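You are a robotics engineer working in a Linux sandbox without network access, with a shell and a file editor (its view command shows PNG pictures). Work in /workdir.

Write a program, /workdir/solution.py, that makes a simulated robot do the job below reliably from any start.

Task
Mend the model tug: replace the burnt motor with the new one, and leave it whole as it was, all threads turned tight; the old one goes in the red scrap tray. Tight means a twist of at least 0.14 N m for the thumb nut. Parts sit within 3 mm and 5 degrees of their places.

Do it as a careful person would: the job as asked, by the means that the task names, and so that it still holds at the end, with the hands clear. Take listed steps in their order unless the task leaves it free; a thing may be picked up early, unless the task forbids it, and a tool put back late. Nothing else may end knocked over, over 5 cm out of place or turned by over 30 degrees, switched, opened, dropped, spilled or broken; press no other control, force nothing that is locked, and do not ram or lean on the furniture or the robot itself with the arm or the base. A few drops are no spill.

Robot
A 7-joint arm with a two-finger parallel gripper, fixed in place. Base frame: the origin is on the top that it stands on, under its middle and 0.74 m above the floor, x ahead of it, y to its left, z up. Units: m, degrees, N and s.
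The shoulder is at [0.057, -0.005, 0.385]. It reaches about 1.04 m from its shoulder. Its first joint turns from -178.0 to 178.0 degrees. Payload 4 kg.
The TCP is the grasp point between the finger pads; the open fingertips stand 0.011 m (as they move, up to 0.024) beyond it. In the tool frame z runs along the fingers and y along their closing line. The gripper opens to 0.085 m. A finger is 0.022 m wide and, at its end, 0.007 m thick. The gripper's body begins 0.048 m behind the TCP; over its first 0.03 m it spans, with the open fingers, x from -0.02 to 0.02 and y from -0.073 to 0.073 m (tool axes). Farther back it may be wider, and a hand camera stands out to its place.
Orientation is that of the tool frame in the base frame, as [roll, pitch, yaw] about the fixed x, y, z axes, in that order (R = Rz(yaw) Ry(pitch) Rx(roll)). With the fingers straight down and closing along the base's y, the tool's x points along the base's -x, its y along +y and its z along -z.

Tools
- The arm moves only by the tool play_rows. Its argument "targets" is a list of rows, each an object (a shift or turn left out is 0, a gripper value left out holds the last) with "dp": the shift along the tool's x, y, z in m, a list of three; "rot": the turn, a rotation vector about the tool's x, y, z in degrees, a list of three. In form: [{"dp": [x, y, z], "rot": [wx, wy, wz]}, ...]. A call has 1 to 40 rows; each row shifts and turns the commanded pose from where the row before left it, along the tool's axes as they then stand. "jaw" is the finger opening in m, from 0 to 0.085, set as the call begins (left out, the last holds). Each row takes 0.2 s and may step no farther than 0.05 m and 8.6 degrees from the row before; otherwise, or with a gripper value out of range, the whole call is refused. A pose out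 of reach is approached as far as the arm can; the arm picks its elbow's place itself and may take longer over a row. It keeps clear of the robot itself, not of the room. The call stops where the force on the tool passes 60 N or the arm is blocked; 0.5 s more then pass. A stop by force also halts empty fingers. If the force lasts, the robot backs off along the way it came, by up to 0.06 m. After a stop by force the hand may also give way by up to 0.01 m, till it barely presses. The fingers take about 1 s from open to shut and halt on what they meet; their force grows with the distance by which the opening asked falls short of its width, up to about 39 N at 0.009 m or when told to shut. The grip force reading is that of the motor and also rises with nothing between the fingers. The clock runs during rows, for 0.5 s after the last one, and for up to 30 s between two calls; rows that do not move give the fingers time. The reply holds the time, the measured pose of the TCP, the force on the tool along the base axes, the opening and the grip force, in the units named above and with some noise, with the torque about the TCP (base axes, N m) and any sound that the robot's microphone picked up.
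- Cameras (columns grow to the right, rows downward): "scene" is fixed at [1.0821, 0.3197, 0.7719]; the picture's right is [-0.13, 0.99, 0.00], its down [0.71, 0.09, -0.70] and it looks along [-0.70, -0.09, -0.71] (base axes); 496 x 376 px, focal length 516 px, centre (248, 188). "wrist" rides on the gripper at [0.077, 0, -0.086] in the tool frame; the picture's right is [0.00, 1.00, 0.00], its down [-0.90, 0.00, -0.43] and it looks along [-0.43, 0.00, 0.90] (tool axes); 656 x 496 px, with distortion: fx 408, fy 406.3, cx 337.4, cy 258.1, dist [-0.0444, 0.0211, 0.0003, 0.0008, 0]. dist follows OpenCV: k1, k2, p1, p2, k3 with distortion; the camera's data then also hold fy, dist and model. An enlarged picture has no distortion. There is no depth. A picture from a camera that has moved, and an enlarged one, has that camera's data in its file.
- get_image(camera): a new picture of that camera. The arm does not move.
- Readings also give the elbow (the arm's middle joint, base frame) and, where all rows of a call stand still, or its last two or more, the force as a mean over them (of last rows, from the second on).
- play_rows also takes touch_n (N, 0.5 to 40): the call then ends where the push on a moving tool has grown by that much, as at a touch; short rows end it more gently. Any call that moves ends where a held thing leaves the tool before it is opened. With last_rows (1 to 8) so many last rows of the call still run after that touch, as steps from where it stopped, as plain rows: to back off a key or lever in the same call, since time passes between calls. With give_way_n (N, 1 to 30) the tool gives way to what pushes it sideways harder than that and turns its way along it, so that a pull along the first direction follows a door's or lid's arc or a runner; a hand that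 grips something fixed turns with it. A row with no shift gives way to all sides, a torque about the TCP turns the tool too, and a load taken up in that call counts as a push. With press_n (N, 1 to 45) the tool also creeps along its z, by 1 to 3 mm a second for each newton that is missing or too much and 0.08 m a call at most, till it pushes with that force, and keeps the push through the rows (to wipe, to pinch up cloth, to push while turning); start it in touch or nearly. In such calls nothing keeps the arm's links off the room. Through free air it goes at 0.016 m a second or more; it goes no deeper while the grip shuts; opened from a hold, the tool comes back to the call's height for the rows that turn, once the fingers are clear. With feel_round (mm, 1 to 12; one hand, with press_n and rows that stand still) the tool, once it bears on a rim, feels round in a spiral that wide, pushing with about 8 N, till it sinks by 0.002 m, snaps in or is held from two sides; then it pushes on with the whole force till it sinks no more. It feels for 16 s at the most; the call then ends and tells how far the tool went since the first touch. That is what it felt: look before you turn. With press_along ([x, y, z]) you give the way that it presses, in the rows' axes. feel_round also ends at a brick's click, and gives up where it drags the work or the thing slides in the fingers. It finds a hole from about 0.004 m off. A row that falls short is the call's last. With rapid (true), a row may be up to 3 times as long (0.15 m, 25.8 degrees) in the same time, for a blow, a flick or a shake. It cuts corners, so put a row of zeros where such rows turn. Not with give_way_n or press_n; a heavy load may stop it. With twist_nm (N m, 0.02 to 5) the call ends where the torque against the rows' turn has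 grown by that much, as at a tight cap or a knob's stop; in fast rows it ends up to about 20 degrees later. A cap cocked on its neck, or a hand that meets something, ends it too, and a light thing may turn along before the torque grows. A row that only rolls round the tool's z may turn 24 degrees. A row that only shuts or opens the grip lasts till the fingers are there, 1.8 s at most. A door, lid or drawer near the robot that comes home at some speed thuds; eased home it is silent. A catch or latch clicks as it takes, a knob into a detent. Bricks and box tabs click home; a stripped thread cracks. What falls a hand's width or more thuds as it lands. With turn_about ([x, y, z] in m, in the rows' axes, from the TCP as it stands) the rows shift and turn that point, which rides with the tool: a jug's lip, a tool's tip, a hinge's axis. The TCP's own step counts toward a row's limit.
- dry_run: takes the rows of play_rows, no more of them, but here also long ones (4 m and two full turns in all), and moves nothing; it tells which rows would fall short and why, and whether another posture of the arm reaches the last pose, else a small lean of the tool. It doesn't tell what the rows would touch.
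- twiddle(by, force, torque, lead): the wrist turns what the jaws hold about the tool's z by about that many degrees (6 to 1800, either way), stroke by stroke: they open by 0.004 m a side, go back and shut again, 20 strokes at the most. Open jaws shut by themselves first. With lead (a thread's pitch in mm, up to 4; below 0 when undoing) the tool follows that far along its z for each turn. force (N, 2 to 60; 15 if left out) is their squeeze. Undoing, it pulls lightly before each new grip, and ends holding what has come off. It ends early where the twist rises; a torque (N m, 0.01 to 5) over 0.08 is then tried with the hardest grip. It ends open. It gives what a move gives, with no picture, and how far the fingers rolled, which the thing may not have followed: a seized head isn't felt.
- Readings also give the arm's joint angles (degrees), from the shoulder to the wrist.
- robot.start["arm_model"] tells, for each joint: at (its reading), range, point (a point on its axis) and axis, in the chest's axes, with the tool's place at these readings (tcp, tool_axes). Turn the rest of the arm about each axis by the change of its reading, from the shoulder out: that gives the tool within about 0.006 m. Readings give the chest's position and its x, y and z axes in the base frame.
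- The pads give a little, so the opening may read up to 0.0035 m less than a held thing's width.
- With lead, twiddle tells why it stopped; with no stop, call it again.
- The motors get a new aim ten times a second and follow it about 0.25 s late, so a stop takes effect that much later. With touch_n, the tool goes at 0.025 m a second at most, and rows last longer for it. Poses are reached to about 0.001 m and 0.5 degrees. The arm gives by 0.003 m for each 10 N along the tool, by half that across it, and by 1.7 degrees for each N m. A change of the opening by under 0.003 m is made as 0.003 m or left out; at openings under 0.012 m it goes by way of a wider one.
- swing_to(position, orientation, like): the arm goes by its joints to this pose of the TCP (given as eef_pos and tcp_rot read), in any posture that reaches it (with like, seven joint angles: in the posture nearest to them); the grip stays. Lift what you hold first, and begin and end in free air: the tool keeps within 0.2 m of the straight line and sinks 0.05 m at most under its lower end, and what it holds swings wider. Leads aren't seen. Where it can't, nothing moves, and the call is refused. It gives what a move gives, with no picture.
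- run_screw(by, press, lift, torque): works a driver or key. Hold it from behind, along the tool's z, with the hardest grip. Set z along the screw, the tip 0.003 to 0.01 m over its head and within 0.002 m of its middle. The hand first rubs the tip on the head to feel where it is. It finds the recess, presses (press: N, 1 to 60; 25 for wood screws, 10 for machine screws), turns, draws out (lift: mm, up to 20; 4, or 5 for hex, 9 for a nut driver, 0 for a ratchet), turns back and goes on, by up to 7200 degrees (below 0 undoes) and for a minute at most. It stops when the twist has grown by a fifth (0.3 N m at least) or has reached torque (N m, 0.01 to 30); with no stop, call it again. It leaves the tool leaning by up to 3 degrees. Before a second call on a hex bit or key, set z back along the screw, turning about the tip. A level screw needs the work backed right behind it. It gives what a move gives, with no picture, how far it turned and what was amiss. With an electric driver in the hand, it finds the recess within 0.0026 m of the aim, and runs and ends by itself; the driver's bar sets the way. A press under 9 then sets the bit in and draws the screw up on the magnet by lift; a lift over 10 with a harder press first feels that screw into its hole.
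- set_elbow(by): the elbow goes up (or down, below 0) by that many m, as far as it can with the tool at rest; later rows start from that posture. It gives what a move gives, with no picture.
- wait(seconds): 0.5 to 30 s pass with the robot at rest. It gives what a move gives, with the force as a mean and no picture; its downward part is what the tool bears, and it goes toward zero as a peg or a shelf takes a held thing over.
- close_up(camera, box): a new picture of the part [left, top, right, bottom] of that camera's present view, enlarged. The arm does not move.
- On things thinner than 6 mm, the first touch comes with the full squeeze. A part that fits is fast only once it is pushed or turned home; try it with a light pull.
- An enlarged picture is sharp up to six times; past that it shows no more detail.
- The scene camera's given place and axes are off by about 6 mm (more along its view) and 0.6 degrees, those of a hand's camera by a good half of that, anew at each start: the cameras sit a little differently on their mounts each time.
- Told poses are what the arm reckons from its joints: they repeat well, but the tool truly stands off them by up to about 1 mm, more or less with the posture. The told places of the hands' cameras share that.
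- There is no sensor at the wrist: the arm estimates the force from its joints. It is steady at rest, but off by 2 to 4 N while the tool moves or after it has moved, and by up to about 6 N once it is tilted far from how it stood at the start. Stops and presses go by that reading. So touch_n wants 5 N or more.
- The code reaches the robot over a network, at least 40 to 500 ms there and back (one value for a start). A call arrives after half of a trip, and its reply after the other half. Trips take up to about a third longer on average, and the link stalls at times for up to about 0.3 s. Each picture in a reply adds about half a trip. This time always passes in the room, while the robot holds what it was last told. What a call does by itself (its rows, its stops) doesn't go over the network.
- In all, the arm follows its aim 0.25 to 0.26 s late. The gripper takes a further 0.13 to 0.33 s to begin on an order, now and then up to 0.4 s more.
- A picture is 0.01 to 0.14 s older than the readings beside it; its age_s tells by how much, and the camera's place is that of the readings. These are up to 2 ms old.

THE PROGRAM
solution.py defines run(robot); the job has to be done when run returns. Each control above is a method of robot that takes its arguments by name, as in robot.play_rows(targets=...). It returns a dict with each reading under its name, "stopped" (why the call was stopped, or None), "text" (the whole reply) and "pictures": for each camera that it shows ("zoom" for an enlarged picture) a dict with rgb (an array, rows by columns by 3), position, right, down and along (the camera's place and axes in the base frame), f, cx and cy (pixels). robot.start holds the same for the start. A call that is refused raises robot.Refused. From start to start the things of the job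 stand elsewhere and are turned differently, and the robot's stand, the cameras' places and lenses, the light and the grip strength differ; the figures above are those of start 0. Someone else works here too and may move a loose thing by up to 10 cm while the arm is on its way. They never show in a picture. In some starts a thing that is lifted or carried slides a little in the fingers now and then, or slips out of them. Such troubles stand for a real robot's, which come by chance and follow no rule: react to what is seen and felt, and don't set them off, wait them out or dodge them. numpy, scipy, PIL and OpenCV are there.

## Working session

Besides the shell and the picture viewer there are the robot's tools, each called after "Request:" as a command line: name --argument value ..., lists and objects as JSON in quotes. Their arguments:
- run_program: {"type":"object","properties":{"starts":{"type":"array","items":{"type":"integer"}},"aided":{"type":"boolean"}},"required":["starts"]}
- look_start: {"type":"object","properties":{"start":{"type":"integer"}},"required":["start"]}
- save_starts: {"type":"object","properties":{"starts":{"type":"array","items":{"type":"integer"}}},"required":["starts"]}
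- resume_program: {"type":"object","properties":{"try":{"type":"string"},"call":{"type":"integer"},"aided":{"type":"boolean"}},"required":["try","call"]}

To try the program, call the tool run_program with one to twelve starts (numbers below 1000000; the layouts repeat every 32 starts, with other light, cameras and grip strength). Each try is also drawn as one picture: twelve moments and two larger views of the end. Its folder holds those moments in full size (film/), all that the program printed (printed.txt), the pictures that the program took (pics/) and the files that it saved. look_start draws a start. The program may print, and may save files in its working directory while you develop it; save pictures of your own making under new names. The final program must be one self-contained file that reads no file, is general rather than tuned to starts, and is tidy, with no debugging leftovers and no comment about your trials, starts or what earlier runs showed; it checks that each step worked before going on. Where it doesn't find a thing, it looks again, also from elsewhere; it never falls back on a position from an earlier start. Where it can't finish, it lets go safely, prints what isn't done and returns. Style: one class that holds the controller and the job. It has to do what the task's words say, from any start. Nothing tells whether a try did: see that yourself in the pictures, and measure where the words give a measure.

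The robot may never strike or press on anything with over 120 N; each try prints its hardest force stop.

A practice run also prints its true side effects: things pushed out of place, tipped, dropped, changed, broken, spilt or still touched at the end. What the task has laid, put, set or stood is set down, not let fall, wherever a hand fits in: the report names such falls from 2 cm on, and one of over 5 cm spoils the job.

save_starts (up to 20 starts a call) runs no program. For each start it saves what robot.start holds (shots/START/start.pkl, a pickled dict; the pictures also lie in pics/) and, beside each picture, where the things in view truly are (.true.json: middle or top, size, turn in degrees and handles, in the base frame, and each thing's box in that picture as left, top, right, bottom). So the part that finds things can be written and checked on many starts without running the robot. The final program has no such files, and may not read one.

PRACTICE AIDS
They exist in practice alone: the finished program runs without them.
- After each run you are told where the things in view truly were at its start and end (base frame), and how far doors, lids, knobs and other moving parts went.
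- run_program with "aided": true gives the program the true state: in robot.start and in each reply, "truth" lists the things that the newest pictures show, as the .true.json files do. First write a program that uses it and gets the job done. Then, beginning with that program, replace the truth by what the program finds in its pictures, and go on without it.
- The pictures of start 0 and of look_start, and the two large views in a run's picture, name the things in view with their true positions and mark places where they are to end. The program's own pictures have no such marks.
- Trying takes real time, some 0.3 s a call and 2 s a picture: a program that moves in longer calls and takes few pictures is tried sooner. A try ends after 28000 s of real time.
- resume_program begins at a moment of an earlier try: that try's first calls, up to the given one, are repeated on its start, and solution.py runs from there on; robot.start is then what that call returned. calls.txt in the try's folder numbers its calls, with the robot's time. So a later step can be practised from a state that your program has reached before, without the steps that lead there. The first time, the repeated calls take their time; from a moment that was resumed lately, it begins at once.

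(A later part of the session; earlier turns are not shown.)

View /workdir/view/a.png

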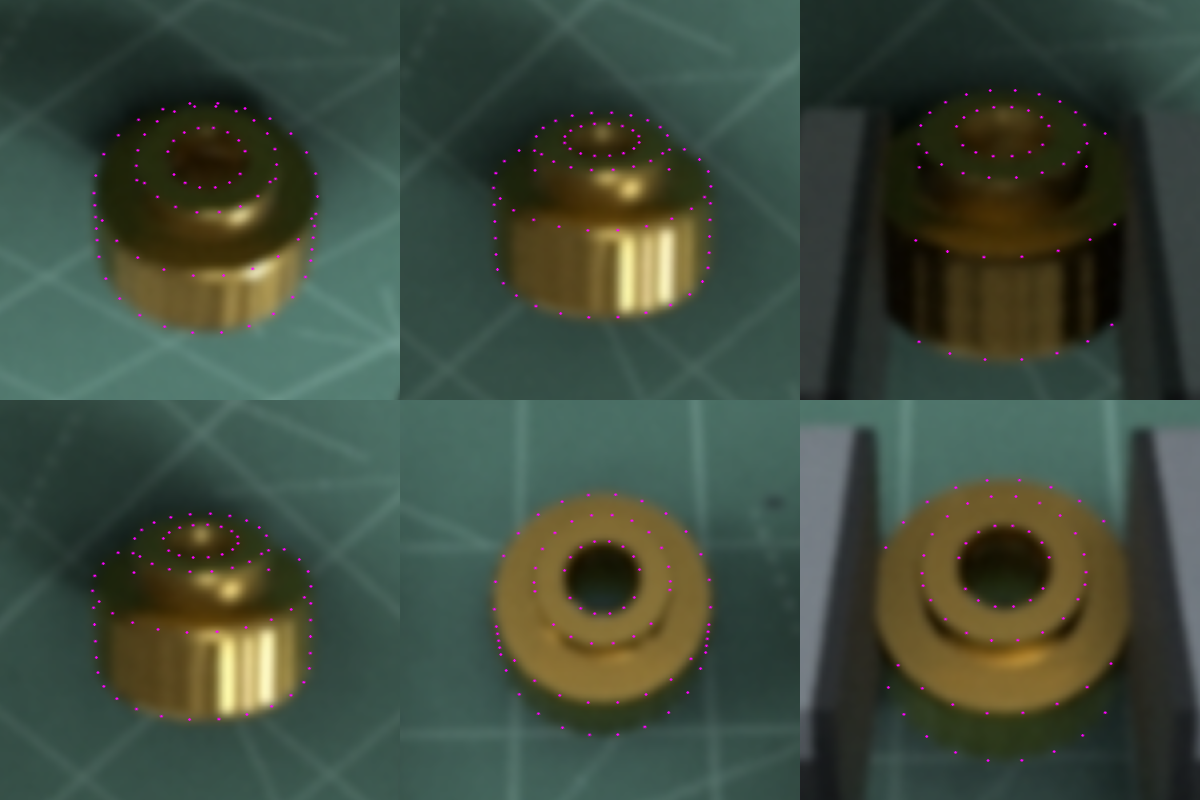

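```bash
cd /workdir && wc -l src/* && cat tools/build.sh && cat tools/ed.py
```

```text
  230 src/a_geometry.py
  142 src/b_models.py
  276 src/c_vision.py
  146 src/d_things.py
  144 src/e_planning.py
  699 src/f_robot.py
 1637 total
#!/bin/sh
# build.sh [dev [scenario.py]]
cd /workdir && cat src/[a-f]_*.py > solution.py
if [ "$1" = dev ]; then cat dev/debug.py $2 >> solution.py; fi
python -m py_compile solution.py && rm -rf __pycache__
"""usage: from ed import sub; sub('f', old, new)"""
import glob
def sub(k,old,new,n=1):
    f=glob.glob(f'/workdir/src/{k}_*.py')[0] if len(k)==1 else k; s=open(f).read()
    assert s.count(old)==n,(s.count(old),old[:80]); open(f,'w').write(s.replace(old,new))
def between(k,a,b,new):
    f=glob.glob(f'/workdir/src/{k}_*.py')[0] if len(k)==1 else k; s=open(f).read()
    assert s.count(a)==1,(s.count(a),a); i=s.index(a); j=s.index(b,i+1); open(f,'w').write(s[:i]+new+s[j:])
```

```bash
cd /workdir && cat src/f_robot.py | head -420
```

```text
# ---------------------------------------------------------------- the robot and its job

SURE = 0.45
RETREAT = 0.07
PITCH = 1.0 * MM
THREAD = 6.0 * MM
STROKE = 315
NUT_WIDTH, NUT_OPENING = 21 * MM, 33 * MM
# Heights over its seat (mm) at which a part is lined up; the last is just clear of what it goes onto.
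STATIONS = {"deckhouse": (60, 13), "wheelhouse": (22, 12), "funnel": (23, 13), "clamp": (32, 22),
            "new motor": (25, 15), "fore nut": (18, 8), "aft nut": (18, 8)}
DECK_BERTHS = {"fore nut": pose(0.086, 0, 0.079), "aft nut": pose(-0.086, 0, 0.079)}


class TugMender:
    """Keeps track of where every thing is, moves the arm and does the job.

    InterruptedError tells of a mishap after which a step is tried again,
    RuntimeError of one that ends the job.
    """

    def __init__(self, robot):
        self.robot = robot
        self.world = {}
        self.missing = {}
        self.held, self.load, self.width = None, {}, 0.0
        self.mount, self.board = np.eye(4), None
        self.bare = np.zeros(CELLS.shape[:2], bool)
        self.fixtures = [(ROBOT_STAND, np.eye(4))]
        self.shunned = []
        self.note(robot.start)
        self.aim = self.tool

    # ------------------------------------------------------------ the job

    def run(self):
        steps = [("find the tug, the tray and the new motor", self.survey),
                 ("take the deckhouse off", lambda: self.move_deckhouse("aside")),
                 ("take the fore nut off", lambda: self.bring("fore nut", "aside")),
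                 ("take the aft nut off", lambda: self.bring("aft nut", "aside")),
                 ("take the clamp off", lambda: self.bring("clamp", "aside")),
                 ("lay the burnt motor in the tray", lambda: self.bring("burnt motor", "tray")),
                 ("put the new motor in", lambda: self.bring("new motor", "seat")),
                 ("put the clamp back", lambda: self.bring("clamp", "seat")),
                 ("screw the fore nut on", lambda: self.screw_on("fore nut")),
                 ("screw the aft nut on", lambda: self.screw_on("aft nut")),
                 ("tighten the nuts", self.tighten_nuts),
                 ("put the deckhouse back", lambda: self.move_deckhouse("seat"))]
        for index, (_, step) in enumerate(steps):
            try:
                self.insist(step, 4)
            except (RuntimeError, self.robot.Refused) as reason:
                print(f"Stopped: {reason}. Not done:", "; ".join(words for words, _ in steps[index:]))
                break
        else:
            print("The tug is mended.")
        self.stand_clear()

    def insist(self, step, times):
        """Tries a step till it passes without a mishap."""
        for _ in range(times):
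            try:
                self.find_missing()
                return step()
            except InterruptedError as mishap:
                print(f"Trying again: {mishap}.")
        raise RuntimeError("the same step failed too often")

    def survey(self):
        """Finds the tug, sets the hand camera right by it and finds the tray and the new motor."""
        scene, tug = self.spot_tug()
        self.board = tug
        self.world = {"hull": tug}
        for name, (parent, seat) in SEATS.items():
            if name != "new motor":
                self.world[name] = self.world[parent] @ seat
        self.travel(tug @ pose(z=0.32, roll=180), 0.085)
        views = [self.look()]
        score, closer = find_tug(views[0], tug)
        if score < 0.4:
            raise InterruptedError("the tug is not where it seemed to be")
        for yaw in (-80, 80, 0):
            self.travel(closer @ pose(z=0.215, roll=180, yaw=yaw))
            views.append(self.look())
        mount, exact, misfit = calibrate(views, closer)
        if misfit > 1.2:
            raise InterruptedError("the views of the tug don't agree")
        self.mount, self.board = mount, exact
        self.relocate("hull", exact)
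        self.fixtures += [(BOARD, exact), (SURROUNDINGS, exact)]
        self.bare = np.any([mat_in_view(view, carry(exact, CELLS)) for view in views], 0)
        scene.at = exact @ inverse(tug) @ scene.at
        for name in ("tray", "new motor"):
            at = best(guess for view in (scene, views[0]) for guess in self.sightings([view], name, (BOARD, exact)))[1]
            self.missing[name] = (exact if at is None else at, {})

    def spot_tug(self):
        """A view from afar and the tug's pose in it; the arm swings aside to give other views."""
        for swing in (0, 50, -100, 150, -200):
            if swing:
                self.travel(shifted(pose(yaw=swing) @ shifted(self.aim, -SHOULDER), SHOULDER))
            for camera in ("scene", "wrist"):
                view = self.look(camera)
                score, tug = find_tug(view)
                if score > 0.6:
                    return view, tug
        raise RuntimeError("the tug is nowhere to be seen")

    def move_deckhouse(self, where):
        self.bring("deckhouse", where)
        for name in ("wheelhouse", "funnel"):
            self.bring(name, "seat")

    def stand_clear(self):
        """Sets down what is held and lifts the open hand away."""
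        try:
            if self.held:
                self.put(self.held, *self.plan(self.held, "mat")[1:])
        except (InterruptedError, RuntimeError, self.robot.Refused) as mishap:
            print(f"Setting down on the spot: {mishap}.")
        try:
            if self.held:
                self.lower(at_height(self.aim, MAT_TOP), (8,))
                self.let_go(self.width + 0.012)
            self.move([at_height(self.aim, max(0.26, self.aim[2, 3]))])
        except (InterruptedError, self.robot.Refused) as mishap:
            print(f"The hand may not be clear: {mishap}.")

    # ------------------------------------------------------------ bringing things to their places

    def bring(self, name, where):
        """Gets a thing to its seat, into the tray or aside, by way of other grips where need be."""
        failures = 0
        for _ in range(14):
            try:
                if not self.held:
                    self.find_missing()
                    if self.is_at(name, where):
                        return
                    if self.on_stud(name):
                        self.unscrew(name)
                stuck = self.held and (self.missing or failures > 1)
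                grip, parent, place = self.plan(name, *(["mat"] if stuck else [where, "mat"]))
                if not self.held:
                    self.pick(name, grip)
                self.put(name, parent, place)
                failures = 0
            except InterruptedError as mishap:
                failures = failures + 1 if self.held else 0
                print(f"Trying again: {mishap}.")
        raise RuntimeError(f"the {name} would not go to its place")

    def is_at(self, name, where):
        at = self.world[name]
        if where == "tray":
            inside = carry(inverse(self.world["tray"]) @ at, PARTS[name].form.outer)
            return (abs(inside[:, :2]) < (0.058, 0.043)).all() and inside[:, 2].min() < TRAY_FLOOR + 0.004
        if where == "aside":
            berthed = name in DECK_BERTHS and distance(at, self.world["hull"] @ DECK_BERTHS[name]) < 0.012
            return tipped(name, at) < 3 and (berthed or height_range(name, at)[0] < MAT_TOP + 0.002)
        if name in STUDS:
            return self.on_stud(name)
        off, angle = mismatch(name, at, self.seat_of(name))
        return off < 2.2 * MM and angle < 3.5

    def on_stud(self, name):
        if name not in STUDS:
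            return False
        at = inverse(self.seat_of(name)) @ self.world[name]
        return np.linalg.norm(at[:2, 3]) < 3 * MM and abs(at[2, 3] - THREAD / 2) < THREAD and lean(at) < 15

    def seat_of(self, name):
        parent, seat = SEATS[name]
        return self.world[parent] @ seat

    def places(self, name, where):
        """Where a thing may be put: (cost, the thing that it is put on or None, pose on that)."""
        thing = PARTS[name]
        if where == "seat":
            parent, seat = SEATS[name]
            return [(0, parent, raised(seat, THREAD * (name in STUDS)) @ twin) for twin in thing.twins]
        if where == "tray":
            return [(abs(x) + tipped(name, way) / 2, "tray", resting(thing.form, shifted(way, (x * MM, 0, 0)), TRAY_FLOOR))
                    for way in ways_to_lie(name) for x in (0, -15, 15) if abs(way[2, 0]) < 0.5]
        if where == "aside" and name in DECK_BERTHS and self.things()[name][2, 3] > DECK_TOP:
            return [(0, "hull", DECK_BERTHS[name] @ twin) for twin in thing.twins]
        spots = free_spots(name, self.things()[name], self.obstacles(name), self.board, self.bare)
        return [(cost, None, at) for cost, at in spots]

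    def plan(self, name, *choices):
        """The easiest grip and place for which the hand has room and reach, for the first choice that has one."""
        at = self.things()[name]
        grips = ([SimpleNamespace(at=inverse(self.load[name]), width=self.width, cost=0)] if self.held
                 else grips_for(name, at))
        tools, widths = np.array([grip.at for grip in grips]), np.array([grip.width for grip in grips])
        effort = np.array([grip.cost + self.aversion(at @ grip.at) for grip in grips]) + strain(at @ tools, 66)
        can_pick = cache(lambda index: self.held or self.access(name, at, grips[index], slanting=True))
        rolls = self.roll_now() if self.held else last_joint(at @ tools)
        for where in choices:
            places = self.places(name, where)
            if not places:
                continue
            poses = np.array([self.placed(parent, place) for _, parent, place in places])
            ends = poses[:, None] @ tools
            floors = np.array([height_range(name, place)[0] for place in poses])
            drops = np.maximum(floors[:, None] + 1.2 * MM - lowest_tip(ends, widths), 0)
            costs = (np.array([place[0] for place in places])[:, None] + effort + 4000 * drops
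                     + strain(ends, 30 if where == "seat" else 66) + 0.1 * abs(last_joint(ends) - rolls))
            costs[drops > (0.002 if where == "seat" else 0.006)] = np.inf
            looks, trials = 0, 0
            for flat in np.argsort(costs, None)[:np.isfinite(costs).sum()]:
                goal, index = divmod(flat, len(grips))
                if not can_pick(index):
                    continue
                looks += 1
                if self.access(name, poses[goal], grips[index], drops[goal, index]) and (
                        where == "seat" or self.fits(name, poses[goal])):
                    trials += 1
                    if self.reaches([ends[goal, index]] if self.held else [at @ tools[index], ends[goal, index]]):
                        return grips[index], *places[goal][1:]
                if looks > 4000 or trials > 15:
                    break
        raise RuntimeError(f"there is no way to move the {name}")

    def placed(self, parent, place):
        return self.world[parent] @ place if parent else place

    def aversion(self, tool):
        """Extra cost of a grip like one that has failed."""
        return sum(15 for other in self.shunned if distance(tool, other) < 0.01 and turn_between(tool, other) < 20)

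    def access(self, name, at, grip, drop=0.0, slanting=False):
        """How the hand gets to a thing at a pose and away: (its opening, the way out), or None.

        The way out is straight up or else, if it may be slanting, back along the fingers or flatter still.
        """
        others = self.obstacles(name)
        things = others | {other: at @ place for other, place in self.group(name).items()}
        tool = raised(at @ grip.at, drop)
        if not self.has_room([(hand_shapes(round(grip.width / MM))[1], tool)], others, MM):
            return None
        for way in [UP] + [-tool[:3, 2], unit(-tool[:3, 2] * (1, 1, 0.3))] * slanting:
            shifts = [way * share * RETREAT for share in (0, 0.15, 0.35, 0.65, 1)]
            shifts += [shifts[-1] + UP * height for height in (0.04, 0.08) if way is not UP]
            load = [(PARTS[name].form, shifted(at, shift)) for shift in shifts[2:]]
            if at[2, 3] > DECK_TOP or self.has_room(load, others, 2 * MM):
                for opening in np.minimum(grip.width + np.array([0.016, 0.008]), 0.085):
                    hand = hand_shapes(round(opening / MM))[1]
                    if self.has_room([(hand, shifted(tool, shift)) for shift in shifts], things, MM):
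                        return opening, way
        return None

    def fits(self, name, at):
        return self.has_room([(PARTS[name].form, raised(at, 3 * MM))], self.obstacles(name), 2 * MM)

    def obstacles(self, name):
        """All that is in the way of a thing; what is missing may still be where it was."""
        things = self.world | {other: last @ place for last, group in self.missing.values()
                               for other, place in group.items()}
        return {other: at for other, at in things.items() if other not in self.group(name)}

    def has_room(self, shapes, things, margin):
        obstacles = [(PARTS[name].form, at) for name, at in things.items()] + self.fixtures
        return all(gap(*placed, *obstacle, margin) >= margin for placed in shapes for obstacle in obstacles)

    def reaches(self, tools):
        """Asks the arm whether it gets to some poses in turn, each from above."""
        path, joint = [self.aim], self.joint
        for tool in tools:
            path += between(path[-1], raised(tool, 0.08), joint, 6) + [tool, raised(tool, 0.08)]
            joint = last_joint(tool)
        try:
            return "would fall short" not in self.robot.dry_run(targets=rows_along(self.aim, path[1:], 1.0, 170))
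        except self.robot.Refused:
            return False

    def pick(self, name, grip):
        """Grips a thing and draws it out of where it sits."""
        planned = self.world[name] @ grip.at
        opening, way = self.access(name, self.world[name], grip, slanting=True)
        hover = way * (self.headroom(name, planned, grip.width) if way is UP else RETREAT)
        self.travel(shifted(planned, hover), opening)
        view = self.look()
        if name in self.riders("hull"):
            self.follow("hull", view)
        self.follow(name, view)
        tool = self.world[name] @ grip.at
        if distance(tool, planned) > 4 * MM or turn_between(tool, planned) > 6:
            raise InterruptedError(f"the {name} has moved")
        self.shunned.append(tool)
        self.align(shifted(tool, hover))
        if self.lower(tool, (10, 10), way=way) > 1.5 * MM:
            self.move([shifted(tool, hover)])
            self.lose(name)
            raise InterruptedError(f"the fingers met something beside the {name}")
        self.align(tool)
        self.set_jaw(0.0)
        if abs(self.opening - grip.width) > 2.5 * MM:
            self.set_jaw(opening)
            self.move([shifted(tool, hover)])
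            self.lose(name)
            raise InterruptedError(f"the fingers did not close on the {name}")
        score, at = track(self.look(), name, self.world[name], self.world)
        if score > SURE:
            self.relocate(name, at)
        self.take_up(name)
        if self.lift(UP * 0.015 if way is UP else hover, 14):
            self.lower(tool, (14,), way=way)
            self.let_go(opening)
            self.move([shifted(tool, hover)])
            raise InterruptedError(f"the {name} does not come up")
        self.shunned.pop()

    def put(self, name, parent, place):
        """Lines the held thing up, sets it down by feel, lets go and sees where it stands."""
        seated = parent == SEATS[name][0] and distance(place, SEATS[name][1]) < 0.01
        stations = np.multiply(STATIONS[name] if seated else (25,), MM)

        def tool(height):
            return raised(self.placed(parent, place), height) @ inverse(self.load[name])

        self.travel(tool(stations[0]))
        for height in stations:
            if self.lower(tool(height), (8, 8)) > 2 * MM:
                raise InterruptedError(f"the {name} met something on its way in")
            view = self.look()
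            if parent and in_sight(view, parent, self.things()) > 0.2:
                self.follow(parent, view)
            if not self.follow_load(view) and seated:
                raise InterruptedError(f"the {name} can't be made out between the fingers")
            self.align(tool(height), 3 if seated else 1)
        floor = height_range(name, self.placed(parent, place))[0]
        drop = max(0.0, floor - lowest_tip(tool(0), self.width))
        short = self.lower(tool(drop), (8, 20) if seated else (7, 7), 0.004)
        if short > (1.8 if seated else 5) * MM:
            self.bare &= np.linalg.norm(carry(self.board, CELLS) - tool(0)[:3, 3], axis=-1) > 0.05
            raise InterruptedError(f"the {name} stops {short / MM:.0f} mm short of its place")
        grip = SimpleNamespace(at=inverse(self.load[name]), width=self.width)
        access = self.access(name, self.placed(parent, place), grip, drop + MM)
        self.let_go(access[0] if access else self.width + 0.008)
        self.relocate(name, self.placed(parent, place))
        self.move([raised(self.aim, self.headroom(name, self.aim, self.width))])
        view = self.look()
        if parent:
            self.follow(parent, view)
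        for other in self.group(name):
            self.follow(other, view)

    def headroom(self, name, tool, width):
        """How far a tool has to rise for its fingers to be well above a thing."""
        top = max(height_range(other, self.world[other])[1] for other in self.group(name))
        return max(0.035, top + 0.015 - lowest_tip(tool, width))

    def take_up(self, name):
        self.load = {other: inverse(self.tool) @ self.world.pop(other) for other in self.group(name)}
        self.held, self.width = name, self.opening

    def let_go(self, opening):
        self.world, self.held, self.load = self.things(), None, {}
        self.set_jaw(min(opening, 0.085))

    # ------------------------------------------------------------ the nuts

    def over_nut(self, name, height, yaw):
        """The tool's pose for turning a nut that stands so high on its stud.

        The light hull creeps along with the fingers, so they aim a little towards where it first stood.
        """
        x, y, z = self.seat_of(name)[:3, 3]
        back = np.clip((self.board @ SEATS[name][1])[:2, 3] - (x, y), -0.4 * MM, 0.4 * MM)
        return pose(*back + (x, y), z + height - 2 * MM + tip_reach(NUT_WIDTH), roll=180, yaw=yaw)

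    def see_nut(self, name):
        """Measures the hull anew, and how far up its stud a nut stands."""
        view = self.look()
        self.follow("hull", view)
        score, at = best(refit([view], name, raised(self.seat_of(name), z * MM), self.world, (0.2, 0.2, 2, 0, 0, 0))
                         for z in (0, 2, 4, 6))
        if score < SURE:
            self.lose(name)
            raise InterruptedError(f"the {name} is not on its stud")
        self.world[name] = at
        return at[2, 3] - self.seat_of(name)[2, 3]

    def straddle_nut(self, name):
        """Brings the open fingers down round a nut; returns how far up its stud it stands."""
        yaw = bearing(self.seat_of(name)[:3, 3] - SHOULDER) + np.clip(self.roll_now(), -120, 120)
        self.travel(self.over_nut(name, 0.035, yaw), NUT_OPENING)
        height = self.see_nut(name)
        self.align(self.over_nut(name, 0.035, yaw), 1)
        if self.lower(self.over_nut(name, height, yaw), (10, 10)) > 2 * MM:
            raise InterruptedError(f"the fingers met something beside the {name}")
        return height

    def grip_nut(self, name, height, joint, press):
        """Winds the open hand to an angle of the last joint, shuts it on a nut and bears down with press (N).

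        Returns the nut's height, as reckoned from the turns so far unless the picture tells otherwise.
        """
        self.roll(self.joint - joint)
        seen = self.see_nut(name)
        height = np.clip(height, seen - 0.7 * MM, seen + 0.7 * MM)
        self.align(self.over_nut(name, height, twist(self.aim)), 2)
        self.set_jaw(0.0)
        if abs(self.opening - NUT_WIDTH) > 2.5 * MM:
            self.set_jaw(NUT_OPENING)
            raise InterruptedError(f"the fingers did not close on the {name}")
        if press:
            self.move([raised(self.aim, -0.3 * MM * press)])
        return height

    def release_nut(self, press):
        if press:
            self.move([raised(self.aim, 0.3 * MM * press)], jaw=NUT_OPENING)
        self.set_jaw(NUT_OPENING)

    def unscrew(self, name):
        """Turns a nut off its stud and ends holding it."""
```

```bash
cd /workdir && sed -n 420,700p src/f_robot.py
```

```text
        """Turns a nut off its stud and ends holding it."""
        self.straddle_nut(name)
        height = 0.0
        for _ in range(14):
            press = 10 if height < 0.5 * MM else 0
            height = self.grip_nut(name, height, -STROKE / 2, press) + STROKE / 360 * PITCH
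            self.roll(-STROKE, PITCH)
            self.world[name] = raised(self.seat_of(name), min(height, THREAD))
            if height > THREAD + 0.1 * MM:
                start = self.tool
                self.take_up(name)
                if not self.lift(UP * 0.008, 7):
                    return
                self.lower(start, (10,))
                self.let_go(NUT_OPENING)
            self.release_nut(press)
        raise RuntimeError(f"the {name} does not come off")

    def screw_on(self, name):
        """Sets a nut on its stud and runs it down till it is nearly home."""
        self.bring(name, "seat")
        height = self.straddle_nut(name)
        height = THREAD if height > THREAD - MM else height
        for _ in range(11):
            if height < 0.5 * MM:
                return
            height = self.grip_nut(name, height, STROKE / 2, 5)
            angle = np.clip(45 * ((height - 0.2 * MM) / PITCH * 8 // 1), 0, STROKE)
            self.roll(angle, PITCH)
            height -= angle / 360 * PITCH
            self.release_nut(5)
        self.bring(name, "aside")
        raise InterruptedError(f"the {name} does not take the thread")

    def tighten_nuts(self):
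        """Tightens the nuts by turns till one is found tight already, since the clamp rocks on the motor."""
        for visit, name in enumerate(["aft nut", "fore nut"] * 4):
            if self.tighten(name) < 90 and visit > 1:
                return
        raise RuntimeError("the nuts don't stay tight")

    def tighten(self, name):
        """Turns a nut in small steps till its corners prise the fingers apart; returns the angle.

        Against the full grip that takes some 0.3 N m, once the fingers lie on the nut's narrowest width.
        """
        height = self.straddle_nut(name)
        for stroke in range(4):
            self.grip_nut(name, height, STROKE / 2, 10)
            openings = [self.opening]
            for angle in range(13, STROKE, 13):
                self.roll(13, PITCH)
                openings.append(self.opening)
                low = np.flatnonzero(np.less(openings, min(openings) + 0.2 * MM))[-1]
                bedded = max(openings[:low + 1]) - openings[low] > 0.6 * MM
                if self.opening - openings[low] > (0.6 if bedded else 1.2) * MM:
                    self.release_nut(10)
                    return stroke * STROKE + angle
            self.release_nut(10)
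        raise RuntimeError(f"the {name} turns without getting tight")

    # ------------------------------------------------------------ knowing where things are

    def things(self):
        return self.world | {name: self.tool @ at for name, at in self.load.items()}

    def riders(self, name):
        """The things that move along with the hull or the deckhouse."""
        things = self.things()
        if name == "hull":
            aboard = {other: (inverse(things[name]) @ at)[:3, 3] for other, at in self.world.items()}
            return [other for other, (x, y, z) in aboard.items() if abs(x) < 0.14 and abs(y) < 0.05 and z > 0.06]
        return [other for other, (parent, seat) in SEATS.items()
                if parent == name and other in things and distance(things[other], things[name] @ seat) < 0.008]

    def group(self, name):
        """A thing and its riders, with their poses in its frame."""
        things = self.things()
        return {other: inverse(things[name]) @ things[other] for other in [name] + self.riders(name)}

    def relocate(self, name, at):
        self.world.update({other: at @ place for other, place in self.group(name).items()})

    def lose(self, name):
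        group = self.group(name)
        self.missing[name] = (self.world[name], group)
        for other in group:
            del self.world[other]

    def look(self, camera="wrist"):
        view = develop(self.note(self.robot.get_image(camera=camera))["pictures"][camera], self.tool)
        if camera == "wrist":
            view.at = view.told @ self.mount
            view.screens = [(hand_shapes(round(self.opening / MM))[0], self.tool, 1.5 * MM), (ROBOT_STAND, np.eye(4), 0)]
        return view

    def look_at(self, point, away, joint):
        """A view of a point from about so far away, with the last joint near an angle."""
        yaw = bearing(point - SHOULDER)
        tools = np.array([pose(*point, 0, tilt, yaw) @ pose(roll=180, yaw=joint + more) @ pose(z=-away - back)
                          for tilt, more, back in product(range(-30, 51, 10), range(-180, 180, 30), (0, 0.04, 0.08))])
        shapes = blockers(self.world, None) + [(ROBOT_STAND, np.eye(4), 0.015)]
        blind = [any(hidden(point[None], carry(tool, HAND_CAMERA), *placed)[0] for placed in shapes) for tool in tools]
        costs = (strain(tools, 55) + 0.4 * abs(wrap(last_joint(tools) - joint)) + 80 * np.array(blind)
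                 + 500 * np.linalg.norm(tools[:, :3, 3] - point, axis=1))
        for index in np.argsort(costs)[:40]:
            if self.has_room([(hand_shapes(85)[1], tools[index])], self.world, 0.015) and self.reaches([tools[index]]):
                self.travel(tools[index], 0.085)
                break
        return self.look()

    def follow(self, name, view):
        """Measures anew a thing that should be about where it was."""
        score, at = track(view, name, self.world[name], self.things())
        if score < SURE:
            self.lose(name)
            raise InterruptedError(f"the {name} is not where it was")
        self.relocate(name, at)

    def follow_load(self, view):
        score, at = track_held(view, self.held, self.tool @ self.load[self.held], self.things())
        if score > SURE - 0.05:
            self.load = {other: inverse(self.tool) @ at @ place for other, place in self.group(self.held).items()}
        return score > SURE - 0.05

    def find_missing(self):
        for _ in range(12):
            if not self.missing:
                return
            self.locate(next(iter(self.missing)))
        raise RuntimeError("things keep going astray")

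    def locate(self, name):
        """Seeks a thing where it last was, then farther and farther off, and makes sure of it from two sides."""
        last, group = self.missing[name]
        size = np.linalg.norm(PARTS[name].form.high)
        for joint in (0, 130, -130):
            unseen, mistakes = self.hiding_places(last), []
            while len(unseen):
                view = self.look_at(unseen[0], 0.2, joint)
                shapes = [(form, at, 0.008) for form, at, _ in blockers(self.world, name) + view.screens]
                unseen = unseen[1:][~unblocked(view, unseen[1:], shapes, 60)]
                score, guess = best(found for found in self.sightings([view], name, (BOARD, self.board))
                                    if all(distance(found[1], wrong) > 0.015 for wrong in mistakes))
                if score < SURE - 0.05:
                    continue
                mistakes.append(guess)
                views = [self.look_at(guess[:3, 3], 0.06 + size, joint + turn) for turn in (50, -50)]
                area = PARTS[name].form, guess
                score, at = best(self.sightings(views, name, area) + self.sightings(views[::-1], name, area))
                if score > SURE + 0.05:
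                    del self.missing[name]
                    self.world.update({other: at @ place for other, place in (group | {name: np.eye(4)}).items()})
                    return self.review(views, name)
        raise RuntimeError(f"the {name} is nowhere to be seen")

    def hiding_places(self, last):
        """Free points on and round the board, beginning with the one where a thing last was."""
        points = carry(self.board, SEARCH_GRID)
        for placed in [(ROBOT_STAND, np.eye(4))] + [(PARTS[name].form, at) for name, at in self.world.items()]:
            points = points[clearance(points, *placed) > 0.008]
        first = at_height(last, np.clip(last[2, 3], 0.02, 0.08))[:3, 3]
        return np.r_[[first], points[np.argsort(np.linalg.norm(points - first, axis=1))]]

    def sightings(self, views, name, area):
        found = [(score, at) for score, at in seek(views, name, self.world, area)
                 if not buried(name, at, self.fixtures)]
        if name in SEATS and SEATS[name][0] in self.world and self.seat_is_free(name):
            found.append(refit(views, name, self.seat_of(name), self.world, (1, 1, 0, 0, 0, 2)))
        return found

    def seat_is_free(self, name):
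        return all(distance(at, self.seat_of(name)) > 0.004 for at in self.world.values())

    def review(self, views, found):
        """Checks the other things that some views should show."""
        for name in list(self.world):
            if name in self.world and name != found:
                view = max(views, key=lambda view: in_sight(view, name, self.world))
                if in_sight(view, name, self.world) > 0.5:
                    score, at = track(view, name, self.world[name], self.world)
                    if score < SURE - 0.05:
                        self.lose(name)
                    elif distance(at, self.world[name]) > 2 * MM:
                        self.relocate(name, at)

    # ------------------------------------------------------------ moving

    def note(self, reply):
        if "eef_pos" in reply:
            self.reply = reply
            self.tool = pose(*reply["eef_pos"], *reply["tcp_rot"])
            self.opening, self.joint = reply["opening"], reply["joint angles"][6]
        return reply

    def play(self, rows, end, **options):
        """Plays rows that lead to a pose; tells whether a touch or twist that was watched for ended them."""
        for first in range(0, len(rows), 40):
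            reply = self.note(self.robot.play_rows(targets=rows[first:first + 40], **options))
            stop, short = reply["stopped"], any(key.startswith("out of reach") for key in reply)
            if stop or short:
                break
        astray = distance(self.tool, end) > 0.008 or turn_between(self.tool, end) > 5
        self.aim = self.tool if stop or short or astray else end
        if self.held and (self.opening < self.width - 0.004 or "left the tool" in (stop or "")):
            name = self.held
            self.let_go(self.width + 0.016)
            self.lose(name)
            self.note(self.robot.wait(seconds=1.5))
            raise InterruptedError(f"the {name} slipped out of the fingers")
        if stop and options.keys() & {"touch_n", "twist_nm"}:
            return True
        if stop or astray:
            raise InterruptedError(stop or "the arm did not get there")
        return False

    def move(self, path, step=0.035, **options):
        return self.play(rows_along(self.aim, path, step, 8.0), path[-1], **options)

    def roll_now(self):
        """The tool's roll as last_joint reckons it, on the side to which the last joint is wound."""
        return self.joint + wrap(last_joint(self.tool) - self.joint)

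    def roll(self, angle, pitch=0.0, **options):
        """Turns the tool about its axis, following a thread of this pitch."""
        count, sink = int(abs(angle) / 24) + 1, pitch * angle / 360
        return self.play([{"dp": [0, 0, float(sink / count)], "rot": [0, 0, float(angle / count)]}] * count,
                         self.aim @ pose(z=sink, yaw=angle), **options)

    def set_jaw(self, opening):
        self.play([{}], self.aim, jaw=float(opening))

    def travel(self, target, opening=None):
        """Goes straight up, across no higher than it takes to clear everything, and straight down."""
        turn = abs(last_joint(target) - self.joint) + turn_between(self.aim, target) / 4
        way = between(self.aim, target, self.joint, int(max(distance(self.aim, target) / 0.03, turn / 15)) + 1)
        shapes = [(hand_shapes(round((opening or self.opening) / MM))[1], np.eye(4))]
        shapes += [(PARTS[name].form, at) for name, at in self.load.items()]
        level = max(self.aim[2, 3], target[2, 3], 0.2 * bool(self.missing))
        for tool in way:
            while level < 0.36 and not self.has_room([(form, at_height(tool, level) @ at) for form, at in shapes],
                                                     self.world, 0.012):
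                level += 0.005
        if level > self.aim[2, 3] + MM:
            self.move([at_height(self.aim, level)])
        self.move([at_height(tool, level) for tool in way], **({"jaw": float(opening)} if opening else {}))
        if level > target[2, 3] + MM:
            self.move([target])
        if opening and abs(self.opening - opening) > 0.003:
            self.set_jaw(opening)

    def align(self, target, times=3):
        """Steers by the measured pose till the tool stands at a target close by."""
        for _ in range(times):
            miss = target[:3, 3] - self.tool[:3, 3]
            if np.linalg.norm(miss * (1, 1, 0.5)) < 0.4 * MM and turn_between(target, self.tool) < 0.4:
                return
            self.move([self.aim @ inverse(self.tool) @ target], 0.01)

    def lower(self, target, forces, beyond=0.0, way=UP):
        """Sinks by feel as deep as a target, or a little beyond, pushing with each force in turn.

        It goes against the way out; returns how far is left.
        """
        def left():
            return (self.tool - target)[:3, 3] @ way

        for force in forces:
            end = shifted(self.aim, -way * (left() + beyond))
            if left() < 1.2 * MM or not self.move([end], 0.003 if beyond else 0.005, touch_n=force):
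                break
        return left()

    def lift(self, shift, force):
        """Draws the held thing out; tells whether it is held back."""
        return self.move([shifted(self.aim, shift)], 0.003, touch_n=force)


def run(robot):
    TugMender(robot).run()
```

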